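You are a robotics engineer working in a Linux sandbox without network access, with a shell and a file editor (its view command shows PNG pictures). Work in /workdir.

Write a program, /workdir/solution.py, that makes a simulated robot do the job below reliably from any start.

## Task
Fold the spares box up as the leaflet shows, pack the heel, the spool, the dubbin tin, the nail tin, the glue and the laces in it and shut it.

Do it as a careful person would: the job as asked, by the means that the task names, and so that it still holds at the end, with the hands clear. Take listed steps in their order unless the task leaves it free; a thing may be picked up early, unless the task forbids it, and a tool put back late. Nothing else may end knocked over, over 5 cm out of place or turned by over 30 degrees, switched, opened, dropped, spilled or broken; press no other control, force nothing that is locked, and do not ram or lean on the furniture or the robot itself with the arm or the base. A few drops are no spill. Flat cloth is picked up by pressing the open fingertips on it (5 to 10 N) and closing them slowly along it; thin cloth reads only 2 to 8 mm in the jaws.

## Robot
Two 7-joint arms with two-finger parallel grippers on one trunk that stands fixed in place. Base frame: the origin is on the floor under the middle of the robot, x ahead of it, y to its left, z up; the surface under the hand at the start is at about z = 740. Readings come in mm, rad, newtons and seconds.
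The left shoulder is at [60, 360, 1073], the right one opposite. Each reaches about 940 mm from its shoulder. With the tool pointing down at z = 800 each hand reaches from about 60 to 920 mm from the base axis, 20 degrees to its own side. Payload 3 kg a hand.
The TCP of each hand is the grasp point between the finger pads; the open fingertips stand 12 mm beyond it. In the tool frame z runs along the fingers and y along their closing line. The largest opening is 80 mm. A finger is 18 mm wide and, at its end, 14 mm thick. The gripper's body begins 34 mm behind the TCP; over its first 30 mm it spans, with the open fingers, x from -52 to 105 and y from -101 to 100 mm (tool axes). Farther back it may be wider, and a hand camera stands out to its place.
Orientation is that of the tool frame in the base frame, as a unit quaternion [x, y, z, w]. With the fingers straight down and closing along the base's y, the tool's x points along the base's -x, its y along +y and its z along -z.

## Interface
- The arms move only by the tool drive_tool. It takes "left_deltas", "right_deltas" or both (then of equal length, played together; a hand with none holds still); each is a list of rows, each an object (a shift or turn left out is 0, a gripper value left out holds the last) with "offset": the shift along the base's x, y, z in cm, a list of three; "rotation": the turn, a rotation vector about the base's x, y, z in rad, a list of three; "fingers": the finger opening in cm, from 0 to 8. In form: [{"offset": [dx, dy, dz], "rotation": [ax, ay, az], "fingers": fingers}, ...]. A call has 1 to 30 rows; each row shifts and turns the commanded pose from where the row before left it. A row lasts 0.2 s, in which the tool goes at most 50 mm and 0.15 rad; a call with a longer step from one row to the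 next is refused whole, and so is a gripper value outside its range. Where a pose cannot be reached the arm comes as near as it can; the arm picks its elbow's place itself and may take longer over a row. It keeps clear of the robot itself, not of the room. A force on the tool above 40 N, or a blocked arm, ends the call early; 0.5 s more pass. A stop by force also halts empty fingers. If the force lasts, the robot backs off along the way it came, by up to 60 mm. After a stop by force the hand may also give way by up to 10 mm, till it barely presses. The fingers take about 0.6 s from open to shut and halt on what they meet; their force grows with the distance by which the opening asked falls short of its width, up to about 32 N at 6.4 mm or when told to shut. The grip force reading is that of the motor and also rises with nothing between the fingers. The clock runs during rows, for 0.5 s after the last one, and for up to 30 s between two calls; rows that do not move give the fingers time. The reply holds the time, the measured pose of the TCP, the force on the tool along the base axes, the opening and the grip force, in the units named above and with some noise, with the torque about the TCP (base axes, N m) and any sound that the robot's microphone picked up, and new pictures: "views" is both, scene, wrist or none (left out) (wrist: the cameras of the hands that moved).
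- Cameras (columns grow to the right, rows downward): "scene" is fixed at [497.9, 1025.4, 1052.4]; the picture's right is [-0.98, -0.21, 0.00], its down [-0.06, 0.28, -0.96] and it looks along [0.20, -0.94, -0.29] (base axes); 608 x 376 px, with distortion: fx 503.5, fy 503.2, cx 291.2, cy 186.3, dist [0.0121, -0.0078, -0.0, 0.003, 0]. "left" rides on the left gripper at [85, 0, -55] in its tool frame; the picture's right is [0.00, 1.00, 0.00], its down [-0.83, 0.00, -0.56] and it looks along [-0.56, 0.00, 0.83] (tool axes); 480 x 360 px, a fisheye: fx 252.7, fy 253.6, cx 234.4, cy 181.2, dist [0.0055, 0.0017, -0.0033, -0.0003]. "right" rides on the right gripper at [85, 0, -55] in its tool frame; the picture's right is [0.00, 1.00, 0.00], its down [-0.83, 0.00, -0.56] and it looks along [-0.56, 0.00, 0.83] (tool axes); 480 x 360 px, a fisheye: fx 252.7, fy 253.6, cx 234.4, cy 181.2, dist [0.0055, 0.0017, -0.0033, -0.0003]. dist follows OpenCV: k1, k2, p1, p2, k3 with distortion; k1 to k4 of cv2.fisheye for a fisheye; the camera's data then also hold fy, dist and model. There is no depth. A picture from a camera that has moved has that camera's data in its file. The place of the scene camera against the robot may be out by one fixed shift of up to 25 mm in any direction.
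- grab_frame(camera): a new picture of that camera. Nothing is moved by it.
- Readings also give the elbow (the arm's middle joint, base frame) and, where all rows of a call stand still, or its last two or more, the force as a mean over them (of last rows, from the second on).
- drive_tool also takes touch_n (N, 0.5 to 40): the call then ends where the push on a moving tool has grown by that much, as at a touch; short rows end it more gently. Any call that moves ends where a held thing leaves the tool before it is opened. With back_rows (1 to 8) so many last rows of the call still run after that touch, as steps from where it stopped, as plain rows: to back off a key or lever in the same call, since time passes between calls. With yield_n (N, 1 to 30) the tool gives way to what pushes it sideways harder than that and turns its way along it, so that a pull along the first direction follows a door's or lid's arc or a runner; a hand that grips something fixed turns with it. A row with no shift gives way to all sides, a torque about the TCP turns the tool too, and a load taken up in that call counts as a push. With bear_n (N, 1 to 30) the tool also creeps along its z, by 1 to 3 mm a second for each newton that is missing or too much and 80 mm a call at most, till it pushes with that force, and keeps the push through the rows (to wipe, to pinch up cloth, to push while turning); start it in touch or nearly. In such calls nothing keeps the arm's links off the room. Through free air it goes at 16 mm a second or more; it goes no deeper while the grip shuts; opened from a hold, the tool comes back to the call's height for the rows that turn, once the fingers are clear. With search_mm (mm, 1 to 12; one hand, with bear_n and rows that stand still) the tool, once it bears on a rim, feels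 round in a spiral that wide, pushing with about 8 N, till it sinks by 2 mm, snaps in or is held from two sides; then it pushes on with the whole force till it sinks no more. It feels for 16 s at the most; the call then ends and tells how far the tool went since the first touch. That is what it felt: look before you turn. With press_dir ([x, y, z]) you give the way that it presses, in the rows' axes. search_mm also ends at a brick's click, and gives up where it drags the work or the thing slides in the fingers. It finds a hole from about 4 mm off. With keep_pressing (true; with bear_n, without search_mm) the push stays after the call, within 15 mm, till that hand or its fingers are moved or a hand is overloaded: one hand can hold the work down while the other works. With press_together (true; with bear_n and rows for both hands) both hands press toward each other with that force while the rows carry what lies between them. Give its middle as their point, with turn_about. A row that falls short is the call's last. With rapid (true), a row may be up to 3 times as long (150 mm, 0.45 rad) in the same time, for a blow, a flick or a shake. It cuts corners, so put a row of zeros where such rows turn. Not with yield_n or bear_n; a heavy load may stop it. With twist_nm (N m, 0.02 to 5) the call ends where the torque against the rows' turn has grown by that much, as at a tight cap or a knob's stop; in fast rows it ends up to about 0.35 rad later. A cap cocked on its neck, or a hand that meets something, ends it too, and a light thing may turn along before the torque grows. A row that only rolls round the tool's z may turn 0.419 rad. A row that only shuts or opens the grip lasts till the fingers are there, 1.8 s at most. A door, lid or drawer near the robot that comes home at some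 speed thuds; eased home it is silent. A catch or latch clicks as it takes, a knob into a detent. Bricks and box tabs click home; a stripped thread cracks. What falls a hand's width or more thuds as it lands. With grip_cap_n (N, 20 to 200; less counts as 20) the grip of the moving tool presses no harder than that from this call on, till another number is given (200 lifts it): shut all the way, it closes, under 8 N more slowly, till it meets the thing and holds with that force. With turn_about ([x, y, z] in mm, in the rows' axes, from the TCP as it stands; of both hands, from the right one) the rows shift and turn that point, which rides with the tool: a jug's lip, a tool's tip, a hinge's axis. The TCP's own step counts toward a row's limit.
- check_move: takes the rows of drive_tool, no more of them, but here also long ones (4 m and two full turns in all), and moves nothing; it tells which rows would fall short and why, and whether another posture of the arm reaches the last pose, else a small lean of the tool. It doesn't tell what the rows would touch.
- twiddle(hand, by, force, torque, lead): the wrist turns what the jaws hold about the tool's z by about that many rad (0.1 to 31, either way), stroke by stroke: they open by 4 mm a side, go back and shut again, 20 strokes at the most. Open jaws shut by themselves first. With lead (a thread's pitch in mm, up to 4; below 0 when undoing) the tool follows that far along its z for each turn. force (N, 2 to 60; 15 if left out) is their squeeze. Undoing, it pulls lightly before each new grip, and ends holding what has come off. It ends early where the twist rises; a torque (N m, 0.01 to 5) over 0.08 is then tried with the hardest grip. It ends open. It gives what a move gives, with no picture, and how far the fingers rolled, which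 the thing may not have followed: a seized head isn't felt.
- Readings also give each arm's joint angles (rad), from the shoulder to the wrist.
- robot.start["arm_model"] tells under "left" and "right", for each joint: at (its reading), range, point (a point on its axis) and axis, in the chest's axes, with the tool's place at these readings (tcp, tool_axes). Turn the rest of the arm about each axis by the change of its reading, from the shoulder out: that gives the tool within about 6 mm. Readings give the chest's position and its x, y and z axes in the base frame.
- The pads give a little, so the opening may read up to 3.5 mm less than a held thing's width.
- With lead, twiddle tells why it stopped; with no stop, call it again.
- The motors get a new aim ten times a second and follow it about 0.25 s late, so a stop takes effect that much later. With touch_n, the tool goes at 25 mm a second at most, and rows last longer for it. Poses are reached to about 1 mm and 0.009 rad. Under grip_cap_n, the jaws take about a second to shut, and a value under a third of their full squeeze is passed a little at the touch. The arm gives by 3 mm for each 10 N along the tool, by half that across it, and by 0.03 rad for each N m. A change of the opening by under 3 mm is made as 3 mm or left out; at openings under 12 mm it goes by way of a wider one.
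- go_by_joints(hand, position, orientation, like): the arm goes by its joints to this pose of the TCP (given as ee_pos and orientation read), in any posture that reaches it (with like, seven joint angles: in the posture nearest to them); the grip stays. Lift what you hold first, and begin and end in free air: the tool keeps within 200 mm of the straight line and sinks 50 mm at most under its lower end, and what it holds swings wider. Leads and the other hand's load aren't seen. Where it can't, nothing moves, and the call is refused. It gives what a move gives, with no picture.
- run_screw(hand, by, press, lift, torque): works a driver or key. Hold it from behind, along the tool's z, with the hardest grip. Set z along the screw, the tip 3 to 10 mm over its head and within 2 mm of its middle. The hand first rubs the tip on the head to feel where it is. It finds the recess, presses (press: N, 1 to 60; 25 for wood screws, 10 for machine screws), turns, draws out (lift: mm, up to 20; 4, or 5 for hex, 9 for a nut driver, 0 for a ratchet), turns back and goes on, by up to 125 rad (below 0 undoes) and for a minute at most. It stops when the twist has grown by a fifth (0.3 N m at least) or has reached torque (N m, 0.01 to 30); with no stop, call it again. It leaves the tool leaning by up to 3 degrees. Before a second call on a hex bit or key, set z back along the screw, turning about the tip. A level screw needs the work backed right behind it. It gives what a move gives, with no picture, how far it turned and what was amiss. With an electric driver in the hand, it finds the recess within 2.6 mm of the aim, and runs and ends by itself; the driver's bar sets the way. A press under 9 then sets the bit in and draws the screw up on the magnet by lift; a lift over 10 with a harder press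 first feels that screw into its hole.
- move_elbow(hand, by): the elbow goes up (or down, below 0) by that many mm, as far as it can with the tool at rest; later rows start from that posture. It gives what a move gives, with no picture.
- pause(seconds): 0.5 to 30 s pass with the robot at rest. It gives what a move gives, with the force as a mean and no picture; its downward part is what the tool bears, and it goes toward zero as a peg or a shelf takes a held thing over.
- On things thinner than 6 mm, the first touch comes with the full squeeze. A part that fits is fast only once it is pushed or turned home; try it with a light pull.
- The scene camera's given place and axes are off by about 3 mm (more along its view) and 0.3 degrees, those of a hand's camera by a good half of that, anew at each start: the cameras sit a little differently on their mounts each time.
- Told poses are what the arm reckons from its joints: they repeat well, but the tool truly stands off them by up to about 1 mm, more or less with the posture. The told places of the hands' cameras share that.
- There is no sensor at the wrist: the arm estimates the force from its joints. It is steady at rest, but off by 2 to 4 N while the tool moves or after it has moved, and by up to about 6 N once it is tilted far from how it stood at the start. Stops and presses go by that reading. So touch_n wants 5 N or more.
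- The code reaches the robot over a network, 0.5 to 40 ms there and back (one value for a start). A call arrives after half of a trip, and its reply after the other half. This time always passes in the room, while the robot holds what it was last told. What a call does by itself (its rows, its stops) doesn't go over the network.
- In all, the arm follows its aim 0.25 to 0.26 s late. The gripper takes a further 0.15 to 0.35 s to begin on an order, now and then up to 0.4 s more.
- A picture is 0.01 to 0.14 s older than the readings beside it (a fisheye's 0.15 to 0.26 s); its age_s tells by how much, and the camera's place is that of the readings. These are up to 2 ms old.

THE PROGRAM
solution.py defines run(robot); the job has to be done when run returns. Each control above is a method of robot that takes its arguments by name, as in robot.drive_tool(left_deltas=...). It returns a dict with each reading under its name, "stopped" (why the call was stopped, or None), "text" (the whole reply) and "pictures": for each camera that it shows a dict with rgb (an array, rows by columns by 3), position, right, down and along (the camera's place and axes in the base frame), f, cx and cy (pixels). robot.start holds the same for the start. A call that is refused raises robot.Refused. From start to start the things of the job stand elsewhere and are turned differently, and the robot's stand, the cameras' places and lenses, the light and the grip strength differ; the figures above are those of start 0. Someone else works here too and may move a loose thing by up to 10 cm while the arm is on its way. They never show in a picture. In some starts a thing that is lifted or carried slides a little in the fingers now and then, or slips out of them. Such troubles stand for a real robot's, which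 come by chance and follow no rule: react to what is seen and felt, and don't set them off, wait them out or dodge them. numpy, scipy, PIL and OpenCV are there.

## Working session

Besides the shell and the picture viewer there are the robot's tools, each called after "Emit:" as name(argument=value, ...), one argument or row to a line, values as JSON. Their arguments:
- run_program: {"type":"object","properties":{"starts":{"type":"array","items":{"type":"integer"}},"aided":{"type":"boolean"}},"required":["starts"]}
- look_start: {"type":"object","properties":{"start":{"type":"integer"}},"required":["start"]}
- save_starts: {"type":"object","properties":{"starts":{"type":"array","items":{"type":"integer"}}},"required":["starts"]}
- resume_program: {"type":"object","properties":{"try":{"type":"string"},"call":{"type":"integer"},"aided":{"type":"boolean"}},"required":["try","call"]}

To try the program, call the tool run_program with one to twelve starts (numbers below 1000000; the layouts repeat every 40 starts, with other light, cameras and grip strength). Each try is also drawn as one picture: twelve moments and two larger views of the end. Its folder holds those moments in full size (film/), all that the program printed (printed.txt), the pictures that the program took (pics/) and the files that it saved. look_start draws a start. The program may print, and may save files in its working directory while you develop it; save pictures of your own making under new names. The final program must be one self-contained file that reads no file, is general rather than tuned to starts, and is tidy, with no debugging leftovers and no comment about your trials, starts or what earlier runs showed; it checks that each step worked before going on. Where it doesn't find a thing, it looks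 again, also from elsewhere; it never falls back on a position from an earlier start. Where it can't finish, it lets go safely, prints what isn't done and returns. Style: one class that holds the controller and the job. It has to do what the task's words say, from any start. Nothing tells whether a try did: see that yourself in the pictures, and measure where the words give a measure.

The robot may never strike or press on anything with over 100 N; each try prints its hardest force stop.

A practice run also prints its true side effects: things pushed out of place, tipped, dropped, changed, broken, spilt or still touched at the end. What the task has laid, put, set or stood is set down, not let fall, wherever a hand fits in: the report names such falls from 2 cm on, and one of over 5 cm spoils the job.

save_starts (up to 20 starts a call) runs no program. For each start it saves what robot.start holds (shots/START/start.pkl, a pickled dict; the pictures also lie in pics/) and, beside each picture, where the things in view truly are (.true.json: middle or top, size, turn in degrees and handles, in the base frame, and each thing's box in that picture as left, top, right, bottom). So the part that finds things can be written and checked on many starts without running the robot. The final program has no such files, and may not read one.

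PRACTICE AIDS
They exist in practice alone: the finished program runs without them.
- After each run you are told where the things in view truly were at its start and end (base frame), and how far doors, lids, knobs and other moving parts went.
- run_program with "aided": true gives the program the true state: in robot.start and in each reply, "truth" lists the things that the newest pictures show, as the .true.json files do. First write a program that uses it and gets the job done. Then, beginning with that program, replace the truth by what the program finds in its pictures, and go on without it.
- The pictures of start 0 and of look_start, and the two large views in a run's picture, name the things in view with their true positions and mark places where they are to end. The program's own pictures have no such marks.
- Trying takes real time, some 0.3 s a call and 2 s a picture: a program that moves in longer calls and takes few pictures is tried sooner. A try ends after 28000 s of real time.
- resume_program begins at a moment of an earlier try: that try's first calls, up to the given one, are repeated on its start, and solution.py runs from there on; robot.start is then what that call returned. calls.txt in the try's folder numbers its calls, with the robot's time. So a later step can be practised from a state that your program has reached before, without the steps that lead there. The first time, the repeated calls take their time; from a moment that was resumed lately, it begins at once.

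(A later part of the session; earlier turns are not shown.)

View /workdir/runs/087_start238/film.png

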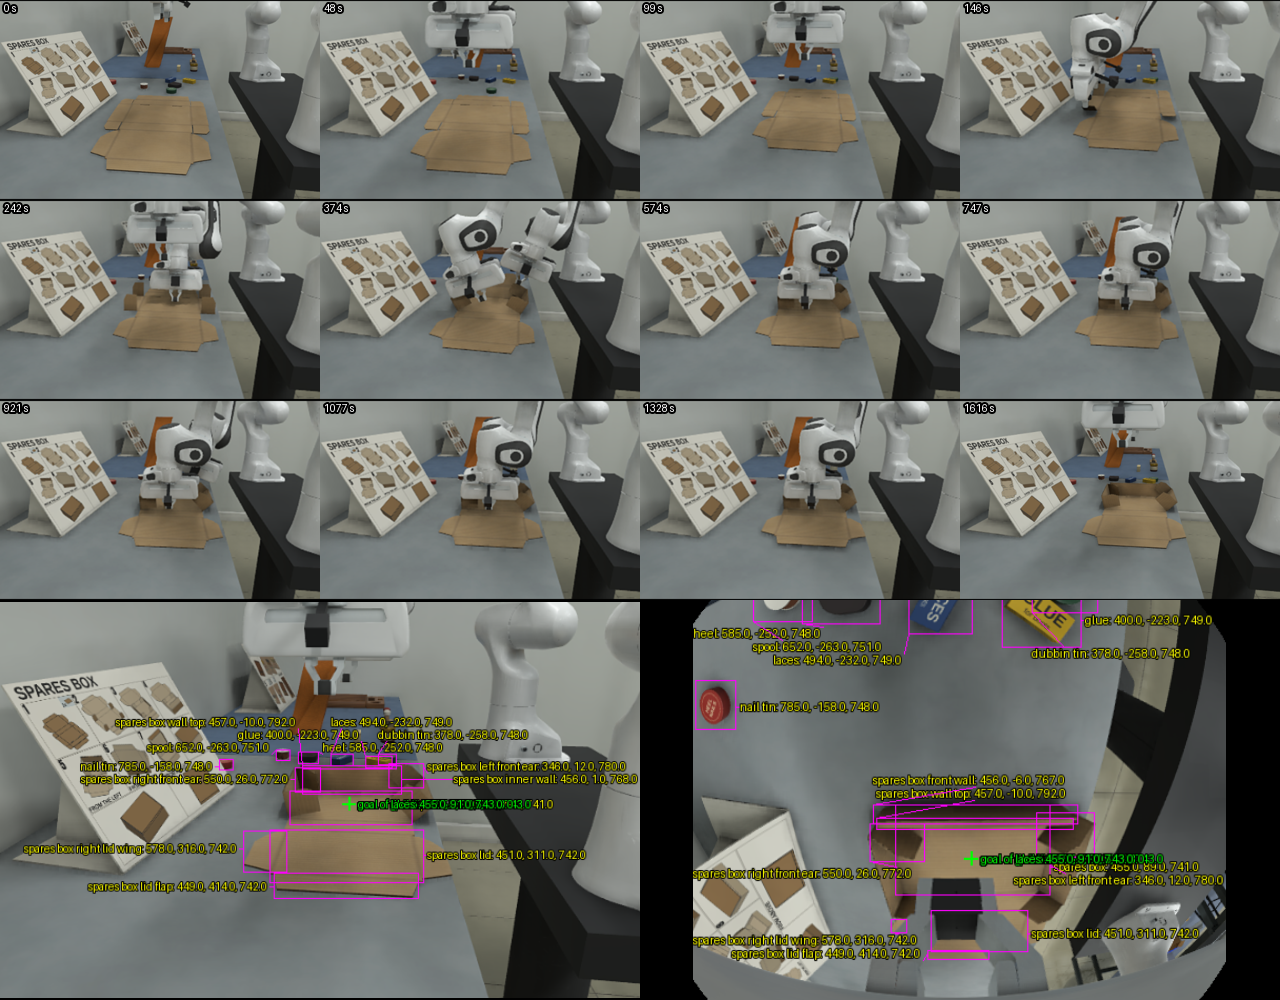

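```bash
cd /workdir && sed -n 420,900p solution.py
```

```text
    def shift(self, hand, shift, **options):
        return self.move(hand, shifted(self.pose(hand), shift), **options)

    def stay(self, hand, rows, **options):
        self.shift(hand, 0, rest=rows, **options)

    def travel(self, goals, height=130.0, **options):
        """Takes hands up, across and down to their goals. A lone hand crosses in its own lane, clear of the other."""
        for hand in self.pressing & set(goals):
            self.release(hand)
        ways = {}
        for hand, (place, axes) in goals.items():
            start, start_axes = self.pose(hand)
            top, side = max(height, place[2]), SIDE[hand]
            yaws = [(np.degrees(np.arctan2(-each[1, 0], -each[0, 0])) + 180 + 45 * side) % 360 - 180 - 45 * side
                    for each in (start_axes, axes)]
            if abs(yaws[1] - yaws[0]) > 120:
                halfway = posture(np.mean(yaws))
            else:
                halfway = Rotation.from_matrix([start_axes, axes]).mean().as_matrix()
            begin, end = vec(*start[:2], max(top, start[2])), vec(*place[:2], top)
            corners = [begin.copy(), end.copy()]
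            if len(goals) == 1 and np.linalg.norm((place - start)[:2]) > 70 and abs(place[0] - start[0]) > 40:
                lane = side * self.pose(LEFT if hand == RIGHT else RIGHT)[0][1] + 260
                for corner in corners:
                    corner[1] = side * max(lane, side * corner[1])
            ways[hand] = [(begin, start_axes, None), (corners[0], start_axes), (sum(corners) / 2, halfway),
                          (corners[1], axes), (end, axes), (place, axes)]
        moving = [i for i in range(6) if i in (2, 3, 5) or any(
            np.linalg.norm(way[i][0] - (way[i - 1] if i else self.pose(hand))[0]) > 1 for hand, way in ways.items())]
        self.drive({hand: [way[i] for i in moving] for hand, way in ways.items()}, **options)

    def press(self, hand, newtons):
        """Bears straight down and keeps the push up while the other hand works."""
        self.stay(hand, 3, bear_n=newtons, keep_pressing=True, press_dir=[0, 0, -1])
        self.pressing.add(hand)

    def release(self, hand, way=30 * Z):
        self.shift(hand, way, rest=1)
        self.aim[hand] = self.measured(hand)
        self.pressing.discard(hand)

    def pinch(self, hand, pose):
        """Grips an upright panel from above, and notes where so that it can be put back."""
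        self.travel({hand: pose}, jaws=34)
        self.stay(hand, 3, jaws=0, grip_cap_n=200)
        self.pinches[hand] = pose
        if self.opening(hand) < 1.5:
            raise RuntimeError('the card is not between the fingers')

    def let_go(self, hand):
        self.stay(hand, 3, jaws=34)
        del self.pinches[hand]
        self.shift(hand, 85 * Z)

    def untwist(self, hand):
        """Brings an elbow that has crept round back over its arm, the hand staying where it is."""
        angles = self.reading[f'{hand}_joint angles']
        if abs(angles[2]) > 0.45:
            like = [angles[0] + angles[2], 0, 0, angles[3], 0, angles[5], angles[6]]
            with suppress(self.robot.Refused):
                self.reading = self.robot.go_by_joints(hand=hand, position=self.reading[f'{hand}_ee_pos'],
                                                       orientation=self.reading[f'{hand}_orientation'], like=like)
                self.aim[hand] = self.measured(hand)

    def back_off(self, hand):
        """Eases the fingers, draws them back along themselves and lifts the hand to its own side."""
        with suppress(RuntimeError):
            if hand in self.pressing:
                self.release(hand)
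            self.stay(hand, 3, jaws=min(self.opening(hand) + 10, 80))
            self.shift(hand, -self.pose(hand)[1][:, 2] * 60, pace=12)
        with suppress(RuntimeError):
            self.shift(hand, V * SIDE[hand] * 40 + Z * max(150 - self.pose(hand)[0][2], 0))

    def withdraw(self):
        """Puts back what is held, and draws both hands out from under any panel and up."""
        if self.holding and self.opening(RIGHT) > 12:
            with suppress(RuntimeError):
                self.travel({RIGHT: shifted(self.holding[1], 30 * Z)}, height=95, pace=30)
                self.move(RIGHT, shifted(self.holding[1], -2 * Z), pace=4, touch_n=6)
        self.holding = None
        for hand in sorted(SIDE, key=lambda each: each in self.pressing or each in self.pinches):
            if hand in self.pinches:
                if self.opening(hand) > 1.5:
                    with suppress(RuntimeError):
                        self.move(hand, self.pinches[hand], pace=6, swing=0.03)
                with suppress(RuntimeError):
                    self.let_go(hand)
            if self.pose(hand)[0][2] < 125:
                self.back_off(hand)
        self.pressing.clear()

    # Seeing

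    def develop(self, hand, reply):
        """A hand camera's picture with its colours taken against the table's grey and the hand itself masked out."""
        picture = dict(reply['pictures'][hand], hand=hand)
        rgb = cv2.GaussianBlur(picture['rgb'].astype(np.float32), (0, 0), 0.8) + 6
        red, green, blue = np.log(rgb).transpose(2, 0, 1)
        hue = np.dstack([red - blue, green - (red + blue) / 2])
        axes = np.array([picture['right'], picture['down'], picture['along']])
        rows, columns = np.indices(red.shape)
        lens = np.hypot((columns - picture['cx']) / picture['f'], (rows - picture['cy']) / picture['fy']) < 1.0
        half = self.reading[f'{hand}_width'] / 2
        fingers = [[(x, sign * (half + y), z) for x in (-13, 13) for y, z in ((-2, 14), (14, 14), (30, -22), (30, -36), (-2, -36))]
                   for sign in (1, -1)]
        body = [(22, y, -31) for y in range(-110, 111, 10)] + [(22, y, -80) for y in range(110, -111, -10)]
        view = np.array([[0, 1, 0], [-0.83, 0, -0.56], [-0.56, 0, 0.83]])
        parts = [project(picture, picture['position'] + (np.array(part) - (85, 0, -55)) @ view.T @ axes, np.zeros(6))
                 for part in (*fingers, body)]
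        clear = lens & ~fill(red.shape, [cv2.convexHull(part.astype(np.float32))[:, 0] for part in parts[:2]] + parts[2:])
        if hand not in self.grey:
            # Whatever the light and the camera, the table is a shade bluer than the gripper's body along the picture's lower edge.
            grey = np.median(hue[-8:][lens[-8:]], axis=0) - (0.075, 0)
            for reach in (0.1, 0.08, 0.08):
                grey = np.median(hue[clear & (np.linalg.norm(hue - grey, axis=2) < reach)], axis=0)
            self.grey[hand] = grey
        warm, tint = (hue - self.grey[hand]).transpose(2, 0, 1)
        picture.update(clear=clear, warm=warm, tint=tint, light=(red + green + blue) / 3,
                       brown=rgb[..., 0] - rgb[..., 2] * np.exp(self.grey[hand][0]),
                       card=(warm > 0.28) & (warm < 1.0) & (np.abs(tint - 0.08 * warm) < 0.1))
        return picture

    def pixels(self, picture, points):
        return project(picture, points, self.mount[picture['hand']])

    def mismatch(self, pictures, shape):
        """The share by which the folded blank's silhouette and the card in the pictures differ."""
        under, upper, _ = folded(shape)
        wrong = seen = 0
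        for picture in pictures:
            card, clear = picture['card'][::2, ::2], picture['clear'][::2, ::2]
            drawn = fill(card.shape, np.split(self.pixels(picture, (under + upper) / 2) / 2, RIM_ENDS))
            wrong += np.count_nonzero((drawn ^ card) & clear)
            seen += np.count_nonzero(card & clear)
        return wrong / max(seen, 1)

    def outline_matches(self, picture, shape, reach):
        """Pairs the silhouette's points with the card's edge nearby: point numbers, normals and pixels found."""
        under, upper, normals = folded(shape)
        low, high = self.pixels(picture, under), self.pixels(picture, upper)
        drawn = fill(picture['card'].shape, np.split(low, RIM_ENDS) + np.split(high, RIM_ENDS))
        along = np.vstack([np.roll(part, -1, axis=0) - part for part in np.split(high, RIM_ENDS)])
        across = along[:, ::-1] * (1, -1) / (np.linalg.norm(along, axis=1, keepdims=True) + 1e-9)
        across *= np.sign(np.sum(across * (self.pixels(picture, upper + normals) - high), axis=1, keepdims=True))
        on_top = np.sum((high - low) * across, axis=1) > 0
        steps = np.arange(-reach - 2, reach + 2.1, 0.5)
        lines = np.where(on_top[:, None], high, low)[:, None] + steps[:, None] * across[:, None]
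        brown, card = sample(picture['brown'], lines), sample(picture['card'], lines)
        drop = (brown[:, 2:-6] - brown[:, 6:-2]) * (card[:, :-8] > 0.5) * (card[:, 8:] < 0.5)
        weight = np.maximum(drop - 0.6 * drop.max(axis=1, keepdims=True), 0)
        offset = weight @ steps[4:-4] / (weight.sum(axis=1) + 1e-9)
        good = (normals.any(axis=1) & (drop.max(axis=1) > 6) & (sample(picture['clear'], lines).min(axis=1) > 0.9)
                & (sample(drawn, lines)[:, steps >= 2.5].max(axis=1) < 0.5))
        found = lines[:, len(steps) // 2] + offset[:, None] * across
        return np.flatnonzero(good) + len(under) * on_top[good], across[good], found[good]

    def refine(self, pictures, shape, creases, calibrate=False):
        """Least squares on the silhouette's edges for the box's place, the named creases and the cameras' mounts."""
        keys = ['x', 'y', 'yaw', *creases]
        first = np.concatenate([[shape[key] for key in keys], self.mount[LEFT], self.mount[RIGHT]])
        spread = np.concatenate([[20, 20, 5], [8] * len(creases), 2 * ([3, 3, 4, 0.4, 0.4, 0.4] if calibrate else [1e-3] * 6)])
        count = len(first) if calibrate else len(keys)

        def unpack(values):
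            return {**shape, **dict(zip(keys, values))}, {LEFT: values[-12:-6], RIGHT: values[-6:]}

        def misses(values, matches):
            trial, mount = unpack(values)
            points = np.vstack(folded(trial)[:2])
            return np.concatenate([np.sum((project(picture, points[index], mount[picture['hand']]) - found) * across, axis=1)
                                   for picture, (index, across, found) in zip(pictures, matches)])

        values = first.copy()
        for reach in (9, 9, 6, 4, 3, 3) if calibrate else (6, 4, 3, 3):
            matches = [self.outline_matches(picture, unpack(values)[0], reach) for picture in pictures]
            miss = misses(values, matches)
            slope = np.array([misses(values + 0.05 * step, matches) - miss for step in np.eye(len(values))[:count]]).T / 0.05
            weighted = slope.T / (1 + (4 * miss / reach) ** 2) / 4
            firmness = spread[:count] ** -2.0
            values[:count] -= np.linalg.solve(weighted @ slope + np.diag(firmness),
                                              weighted @ miss + firmness * (values - first)[:count])
            self.mount = unpack(values.copy())[1]
        return unpack(values)[0], misses(values, matches)

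    def top_view(self, picture, image):
        """An image laid out on the table's map."""
        return sample(image, self.pixels(picture, MAP))

    def first_guess(self, pictures):
        """The flat blank's rough place, from the largest patch of card on the table."""
        card = sum(self.top_view(picture, picture['card'] & picture['clear']) for picture in pictures) > 0.5
        count, labels, stats, _ = cv2.connectedComponentsWithStats(card.astype(np.uint8))
        if count < 2:
            return None
        middle = MAP[labels == 1 + np.argmax(stats[1:, cv2.CC_STAT_AREA])].mean(axis=0)
        guesses = [dict(dict.fromkeys(CREASES, 0.0), x=middle[0] + 55 * sin(yaw), y=middle[1] - 55 * cos(yaw), yaw=yaw)
                   for yaw in range(-160, 181, 20)]
        guesses.sort(key=lambda guess: self.mismatch(pictures, guess))
        fits = [descend(lambda shape: self.mismatch(pictures, shape), guess, {'x': 16, 'y': 16, 'yaw': 6}, 3) for guess in guesses[:3]]
        return min(fits, key=lambda fit: fit[0])[1]

    def photograph(self, views, jaws=0):
        """Takes the hands to their views, each a base-frame place and a yaw, and a picture from each."""
        goals = {hand: self.to_box((vec(x, y, TABLE + z), posture(yaw))) for hand, (x, y, z, yaw) in views.items()}
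        self.travel(goals, jaws=jaws, rest=2)
        for hand in views:
            self.untwist(hand)
        return [self.develop(hand, self.robot.grab_frame(camera=hand)) for hand in views]

    def photograph_box(self, shape, aside=0):
        x = np.clip(shape['x'], 480, 600) + aside
        behind, height = (300, 270) if shape['inner wall'] > 70 else (240, 230)
        return self.photograph({LEFT: (x, shape['y'] + behind, height, -90), RIGHT: (x, shape['y'] - 200, 230, 90)},
                               jaws=80 * (shape['lid'] > 70))

    def adopt(self, shape, misses):
        """Takes a fitted shape as the box's, if enough of its outline was found where it should be."""
        if len(misses) < 90 or np.median(np.abs(misses)) > 0.8:
            return False
        self.shape, self.origin, self.axes = shape, vec(shape['x'], shape['y'], TABLE), turn(Z, shape['yaw'])
        return True

    def locate(self, expected, *others):
        """Finds the box's place and its creases' angles. The last step should have made expected, or else one of others."""
        hoped = {**self.shape, **expected}
        creases = [name for name in CREASES if name in expected or abs(self.shape[name]) > 4 and name not in self.settled]
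        steps = {'x': 4, 'y': 4, 'yaw': 2, **dict.fromkeys(creases, 8)}
        for aside in (0, -60, 60):
            pictures = self.photograph_box(hoped, aside)
            fits = []
            for guess in (hoped, self.shape, *({**self.shape, **other} for other in others)):
                def cost(shape):
                    strain = sum(abs(shape[name] - guess[name]) + 20 * max(-4 - shape[name], 0) for name in creases)
                    return self.mismatch(pictures, shape) + 1e-4 * strain
                fits.append(descend(cost, descend(cost, guess, {'x': 16, 'y': 16, 'yaw': 6}, 1)[1], steps, 2))
            shape, misses = self.refine(pictures, min(fits, key=lambda fit: fit[0])[1], creases)
            if self.adopt(shape, misses):
                return pictures
            hoped = {**hoped, 'x': shape['x'], 'y': shape['y'], 'yaw': shape['yaw']}
        raise RuntimeError("the box can't be made out")

    def survey(self):
        """Finds the blank, the table's edge, the leaflet and the spares, and calibrates both cameras on the blank."""
        first = [self.develop(hand, self.robot.start) for hand in SIDE]
        pictures = first
        for aside in (0, -60, 60):
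            guess = self.first_guess(pictures)
            x, y = (min(guess['x'], 600), guess['y']) if guess else (550, 200)
            wide = self.photograph({LEFT: (x - 40 + aside, y + 60, 260, 0), RIGHT: (560 + aside, -300, 300, 90)}, jaws=80)
            pictures = wide
            guess = self.first_guess(wide)
            if guess:
                pictures = wide + self.photograph_box(guess, aside)
                if self.adopt(*self.refine(pictures, guess, [], calibrate=True)):
                    break
        else:
            raise RuntimeError("the blank can't be found")
        self.map_table(*wide)
        for name in SPARES:
            self.spot(name, [wide[1], pictures[3], first[1], wide[0]])
        self.map_clutter(wide[1])

    def level_view(self, picture):
        """A picture's channels laid out on the table's map, with the local medians of light and warmth."""
        if 'level' not in picture:
            view = {key: self.top_view(picture, picture[key]) for key in ('light', 'warm', 'tint')}
            seen = view['seen'] = self.top_view(picture, picture['clear']) > 0.9
            for key in ('light', 'warm'):
                middle = np.median(view[key][seen])
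                coarse = np.clip(np.where(seen, view[key] - middle, 0) * 80 + 128, 0, 255).astype(np.uint8)
                view[f'usual {key}'] = (cv2.medianBlur(coarse, 61) - 128.0) / 80 + middle
            picture['level'] = view
        return picture['level']

    def map_table(self, left, right):
        """The table's front edge and the ground that the leaflet stands on."""
        view = self.level_view(right)
        strip = (MAP[0, :, 1] > -420) & (MAP[0, :, 1] < -120)
        step = sum(np.median(np.abs(view[key][4:, strip] - view[key][:-4, strip]), axis=1) for key in ('light', 'warm'))
        step *= (MAP[2:-2, 0, 0] < self.shape['x'] - 100) & (view['seen'][2:-2, strip].mean(axis=1) > 0.6)
        self.table_edge = MAP[np.flatnonzero(step > np.clip(0.5 * step.max(), 0.06, 0.12)).max(initial=0), 0, 0]

        evidence = []
        for view in map(self.level_view, (left, right)):
            rise = cv2.filter2D(view['light'], -1, np.sign(np.arange(-6.0, 7))[:, None] / 6)
            plain = cv2.erode((view['seen'] & (view['warm'] < 0.28)).astype(np.uint8), np.ones((9, 1)))
            evidence.append(np.where(plain, np.clip(rise, 0, 0.4) - 0.06, np.nan))
        evidence = np.nan_to_num(np.fmax(*evidence))
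        behind = (MAP[..., 0] > self.shape['x'] + 150) & (np.abs(MAP[..., 1] - self.shape['y']) < 150)
        fits = []
        for yaw in range(-20, 21, 2):
            end = 105 * vec(cos(yaw), -sin(yaw))
            line = cv2.line(np.zeros((211, 211)), *(tuple(int(round(105 + sign * part)) for part in end) for sign in (1, -1)), 1)
            score = np.where(behind, cv2.filter2D(evidence, -1, line), 0)
            fits.append((score.max(), yaw, MAP.reshape(-1, 3)[score.argmax()]))
        _, yaw, middle = max(fits, key=lambda fit: fit[0])
        ground = np.array([(0, 215), (0, -215), (300, -215), (300, 215)])
        self.leaflet = (middle[:2] + ground @ turn(Z, yaw)[:2, :2].T).astype(np.float32)

    def map_clutter(self, picture):
        """Marks what isn't free table, the spares apart: other things, the next table and what can't be seen."""
        view = self.level_view(picture)
        odd = (np.abs(view['light'] - view['usual light']) > 0.2) | (np.abs(view['warm'] - view['usual warm']) > 0.12)
        for place, _ in self.places.values():
            odd &= np.linalg.norm(MAP - place, axis=2) > 55
        off_table = (view['usual warm'] < -0.17) | (MAP[..., 0] < self.table_edge)
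        self.clutter = odd | ~view['seen'] | (distance_from(off_table) < 12)

    def likeness(self, name, upended, view):
        """How strongly each cell of a level view shows a spare's colour; about 1 at the spare's rim."""
        warm, tint, contrast = view['warm'], view['tint'], view['light'] - view['usual light']
        ruddy = cv2.blur(0.08 * warm - tint, (3, 3))
        ruddiest = cv2.dilate(ruddy, np.ones((9, 9)))
        if name == 'spool' and upended:
            return view['seen'] * ruddy / 0.065 * (warm > 0.4) * (ruddiest < 0.23)
        return view['seen'] * {
            'heel': np.minimum(ruddy / 0.026, -contrast / 0.1) * (np.abs(warm - 0.15) < 0.2) * (ruddiest < 0.13),
            'glue': np.minimum(warm / 0.7, tint / 0.2),
            'laces': -warm / 0.3,
            'dubbin tin': tint / 0.13 * (warm < 0.35),
            'nail tin': -tint / 0.12 * (warm > 0.3),
            'spool': contrast / 0.2 * (np.abs(warm - 0.1) < 0.2) * (np.abs(tint) < 0.08),
        }[name]

    def fit_spare(self, name, upended, picture, cells):
        """Fits a spare's silhouette to a patch of the map: the share that differs, its place and its yaw."""
        body = coloured_part(name, upended)
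        # Of a spare on edge, all but the top may be in shadow.
        lit = body[:, 2] >= upended * (body[:, 2].mean() - 1)
        camera = picture['position'] + self.mount[picture['hand']][:3] @ [picture['right'], picture['down'], picture['along']]
        above, corner = camera[2] - TABLE, cells.mean(axis=0) - 60
        patch = fill((120, 120), [cv2.convexHull((cells - corner).astype(np.float32))[:, 0]])
        window = (np.dstack(np.indices(patch.shape)) + corner[::-1] - MAP[0, 0, 1::-1]) / CELL
        valid = sample(self.level_view(picture)['seen'], window) > 0.5

        def differ(fit):
            points = body[:, :2] @ turn(Z, fit['yaw'])[:2, :2].T + (fit['x'], fit['y']) - camera[:2]
            points = points * above / (above - body[:, 2:]) + camera[:2] - corner
            whole, top = (fill(patch.shape, [cv2.convexHull(part.astype(np.float32))[:, 0]]) for part in (points, points[lit]))
            wrong = top & ~patch | patch & ~whole
            return (np.count_nonzero(wrong & valid) + 0.2 * np.count_nonzero(top & ~valid)) / np.count_nonzero(top | patch)

        x, y = camera[:2] + (corner + 60 - camera[:2]) * (1 - body[:, 2].mean() / above)
        guesses = sorted(({'x': x, 'y': y, 'yaw': yaw} for yaw in range(0, 360, 15)), key=differ)
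        share, fit = min((descend(differ, guess, {'x': 2, 'y': 2, 'yaw': 8}, 2) for guess in guesses[:4 if name == 'heel' else 1]),
                         key=lambda fit: fit[0])
        return share, vec(fit['x'], fit['y'], TABLE), fit['yaw']

    def find(self, name, upended, picture):
        """The patch of a spare's colour on the work table that has its shape best, as fit_spare gives it."""
        view = self.level_view(picture)
        likeness = self.likeness(name, upended, view)
        area = cv2.contourArea(np.array(SPARES[name][0], np.float32)) / CELL ** 2
        fits = [(1.0, None, 0.0)]
        for level in (0.7, 1.0, 1.3):
            mask = cv2.morphologyEx((likeness > level).astype(np.uint8), cv2.MORPH_CLOSE, np.ones((5, 5)))
            _, labels, stats, _ = cv2.connectedComponentsWithStats(mask)
            for label in np.flatnonzero((stats[:, cv2.CC_STAT_AREA] > 0.4 * area) & (stats[:, cv2.CC_STAT_AREA] < 2.5 * area)):
                patch = labels == label
                middle = MAP[patch].mean(axis=0)
                on_table = middle[0] > self.table_edge and np.median(view['usual warm'][patch]) > -0.17
                if on_table and cv2.pointPolygonTest(self.leaflet, tuple(middle[:2]), False) < 0:
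                    fits.append(self.fit_spare(name, upended, picture, MAP[patch][:, :2]))
        return min(fits, key=lambda fit: fit[0])

    def spot(self, name, pictures):
        """Notes where and how the pictures show a spare, and tells whether they do. One that fell may stand on edge."""
        fits = [(*self.find(name, upended, picture), upended) for upended in {False, name in self.fallen} for picture in pictures]
        share, place, yaw, upended = min(fits, key=lambda fit: fit[0] + 0.1 * fit[3])
        found = share < (0.28 if upended else 0.2)
        if found:
            self.places[name] = place, yaw
            (self.upended.add if upended else self.upended.discard)(name)
        return found

    def view_of(self, place, height):
        """The right hand's view of a place, drawn in to where the arm reaches."""
        offset = place - UNDER_SHOULDER
        x, y, _ = UNDER_SHOULDER + offset * min(1, (REACH - 30) / np.linalg.norm(offset))
        return {RIGHT: (min(x, self.leaflet[:, 0].min() - 70), y, height, 90)}

    def sight(self, name):
        """Finds a spare from close above. Where it isn't any more, the right hand searches the table."""
        lookouts = [vec(x, y, TABLE) for y in (-250, -50, -400) for x in (self.table_edge + 100, self.table_edge + 320)]
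        for _ in range(len(lookouts) + 4):
            if name in self.places:
                before = self.places.pop(name)[0]
                u, v, _ = self.to_box((before, self.axes))[0]
                # From further ahead the camera looks down more steeply: behind the front wall, and at how a spare stands.
                steep = name in self.fallen or self.in_tray(u, v) and v < -20
                views = [self.view_of(before + ahead * V, 130) for ahead in ((45, 0) if steep else (0, 70))]
                if any(self.spot(name, self.photograph(view, jaws=80)) for view in views):
                    if np.linalg.norm(self.places[name][0] - before) < (10 if name in self.fallen else 30):
                        return
            elif lookouts:
                self.spot(name, self.photograph(self.view_of(lookouts.pop(0), 280), jaws=80))
        raise RuntimeError(f"the {name} can't be found")

    # Handling the spares

    def obstacles(self, name):
        """What the hand must keep off when it handles a spare: for each kind, its map of gaps, its height and its slope."""
        spares = [footprint(other, *where) for other, where in self.places.items() if other != name]
        kinds = [(gaps_to(spares), 28, 0), (gaps_to([self.leaflet]) - 6, np.inf, 0.5)]
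        if self.shape['inner wall'] > 70:
            outer, inner, lid = (gaps_to([self.outline(*corners)]) for corners in
                                 (((113, 88), (113, -88)), ((109, 81), (109, -77)), ((112, 270), (112, 120))))
            kinds += [(np.maximum(outer, -inner), 52, 0), (lid, np.inf, 0)]
        return kinds

    def outline(self, *half):
        """A figure that is symmetric in u, in the base frame."""
        return self.origin + rim(both_halves(list(half)))[0] @ self.axes.T

    def grasps(self, name):
        """The grasps of a spare, the best first: merit, heading, whether it suits the box, base-frame pose and width."""
        place, yaw = self.places[name]
        outline, obstacles = np.array(SPARES[name][0], float), self.obstacles(name)
        distance = np.linalg.norm(UNDER_SHOULDER - place)
        beyond = distance - np.clip(distance, 275, REACH)
        inward = (UNDER_SHOULDER - place) / distance * np.copysign(1, beyond)
        upended, options = name in self.upended, []
        for twist, aside in product((0, 180), (0, -5, 5)) if upended else product(range(0, 360, 15 if is_round(name) else 90), [0]):
            heading = (yaw + twist + 60) % 360 - 60
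            width = np.ptp(outline @ vec(-sin(twist), cos(twist)))
            along = turn(Z, heading)[:, 0]
            lean = np.degrees(np.arcsin(min(abs(beyond) / (WRIST * abs(along @ inward) + 1e-6), 1)))
            if heading < 200 and lean < 50:
                pose = (place + aside * along + grip_height(name, upended) * Z,
                        posture(heading, min(lean, 40), along * np.sign(along @ inward)))
                room = hand_room(obstacles, pose[0][None], pose[1], width)[0]
                suits = lean < 1 and not upended and (is_round(name) or twist % 180 == 0)
                merit = 2 * min(room, 3) + min(room, 10) / 2 + 4 * suits - 0.1 * lean - 0.2 * abs(aside) - 0.01 * abs(heading - 90)
                options.append((merit, heading, suits, pose, width))
        return sorted(options, key=lambda option: -option[0])

    def pick(self, name):
        """Grasps a spare and lifts it just clear of the others. Gives the grasp's heading and whether it suits the box."""
        self.sight(name)
        if not self.grasps(name):
            raise RuntimeError(f'the {name} is out of reach')
        _, heading, suits, pose, width = self.grasps(name)[0]
        pose = self.to_box(pose)
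        self.travel({RIGHT: shifted(pose, 54 * Z)}, height=110, jaws=min(width + 16, 80))
        self.move(RIGHT, pose, pace=5, touch_n=8)
        if self.pose(RIGHT)[0][2] > pose[0][2] + 4.5:
            raise RuntimeError(f'a finger landed on something beside the {name}')
        self.stay(RIGHT, 4, jaws=0, grip_cap_n=22)
        if self.opening(RIGHT) < 12:
            raise RuntimeError(f'the {name} was not between the fingers')
        self.holding = name, self.pose(RIGHT)
        self.shift(RIGHT, 30 * Z, pace=15)
        return heading, suits

    def carry(self, *poses):
        self.move(RIGHT, *poses, pace=30)
        if self.opening(RIGHT) < 12:
            raise RuntimeError(self.note_slip())

    def set_down(self, pose, yaw):
        """Lowers the held spare till it stands, lets go and lifts the hand."""
        name = self.holding[0]
        if not self.move(RIGHT, shifted(pose, 8 * Z), pace=5, touch_n=7):
            self.move(RIGHT, shifted(pose, -2 * Z), pace=3, touch_n=6)
        if self.pose(RIGHT)[0][2] > pose[0][2] + 11:
            raise RuntimeError(f'the {name} landed on something')
        self.places[name] = self.to_base(pose)[0] * (1, 1, 0) + TABLE * Z, yaw
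        self.holding = None
        self.stay(RIGHT, 2, jaws=min(self.opening(RIGHT) + 9, 80))
        self.shift(RIGHT, 100 * Z)

    def work_area(self, *goals):
        """The distance of each cell of the map from where the blank and the fingers pass on the way to goals and at the last."""
        swept = both_halves([(168, 350), (168, -175), (115, -175), (115, -203)])
        worked = both_halves([(220, 350), (220, -110), (170, -185), (115, -185), (115, -210), (35, -210), (35, -297)])
        stops = [(self.shape['x'], self.shape['y'], self.shape['yaw'])] + [(*goal, 0) for goal in goals]
        stations = [(swept, station) for leg in zip(stops, stops[1:]) for station in np.linspace(*leg, 17)] + [(worked, stops[-1])]
        return gaps_to([np.array(outline) @ turn(Z, yaw)[:2, :2].T + (x, y) for outline, (x, y, yaw) in stations])
```

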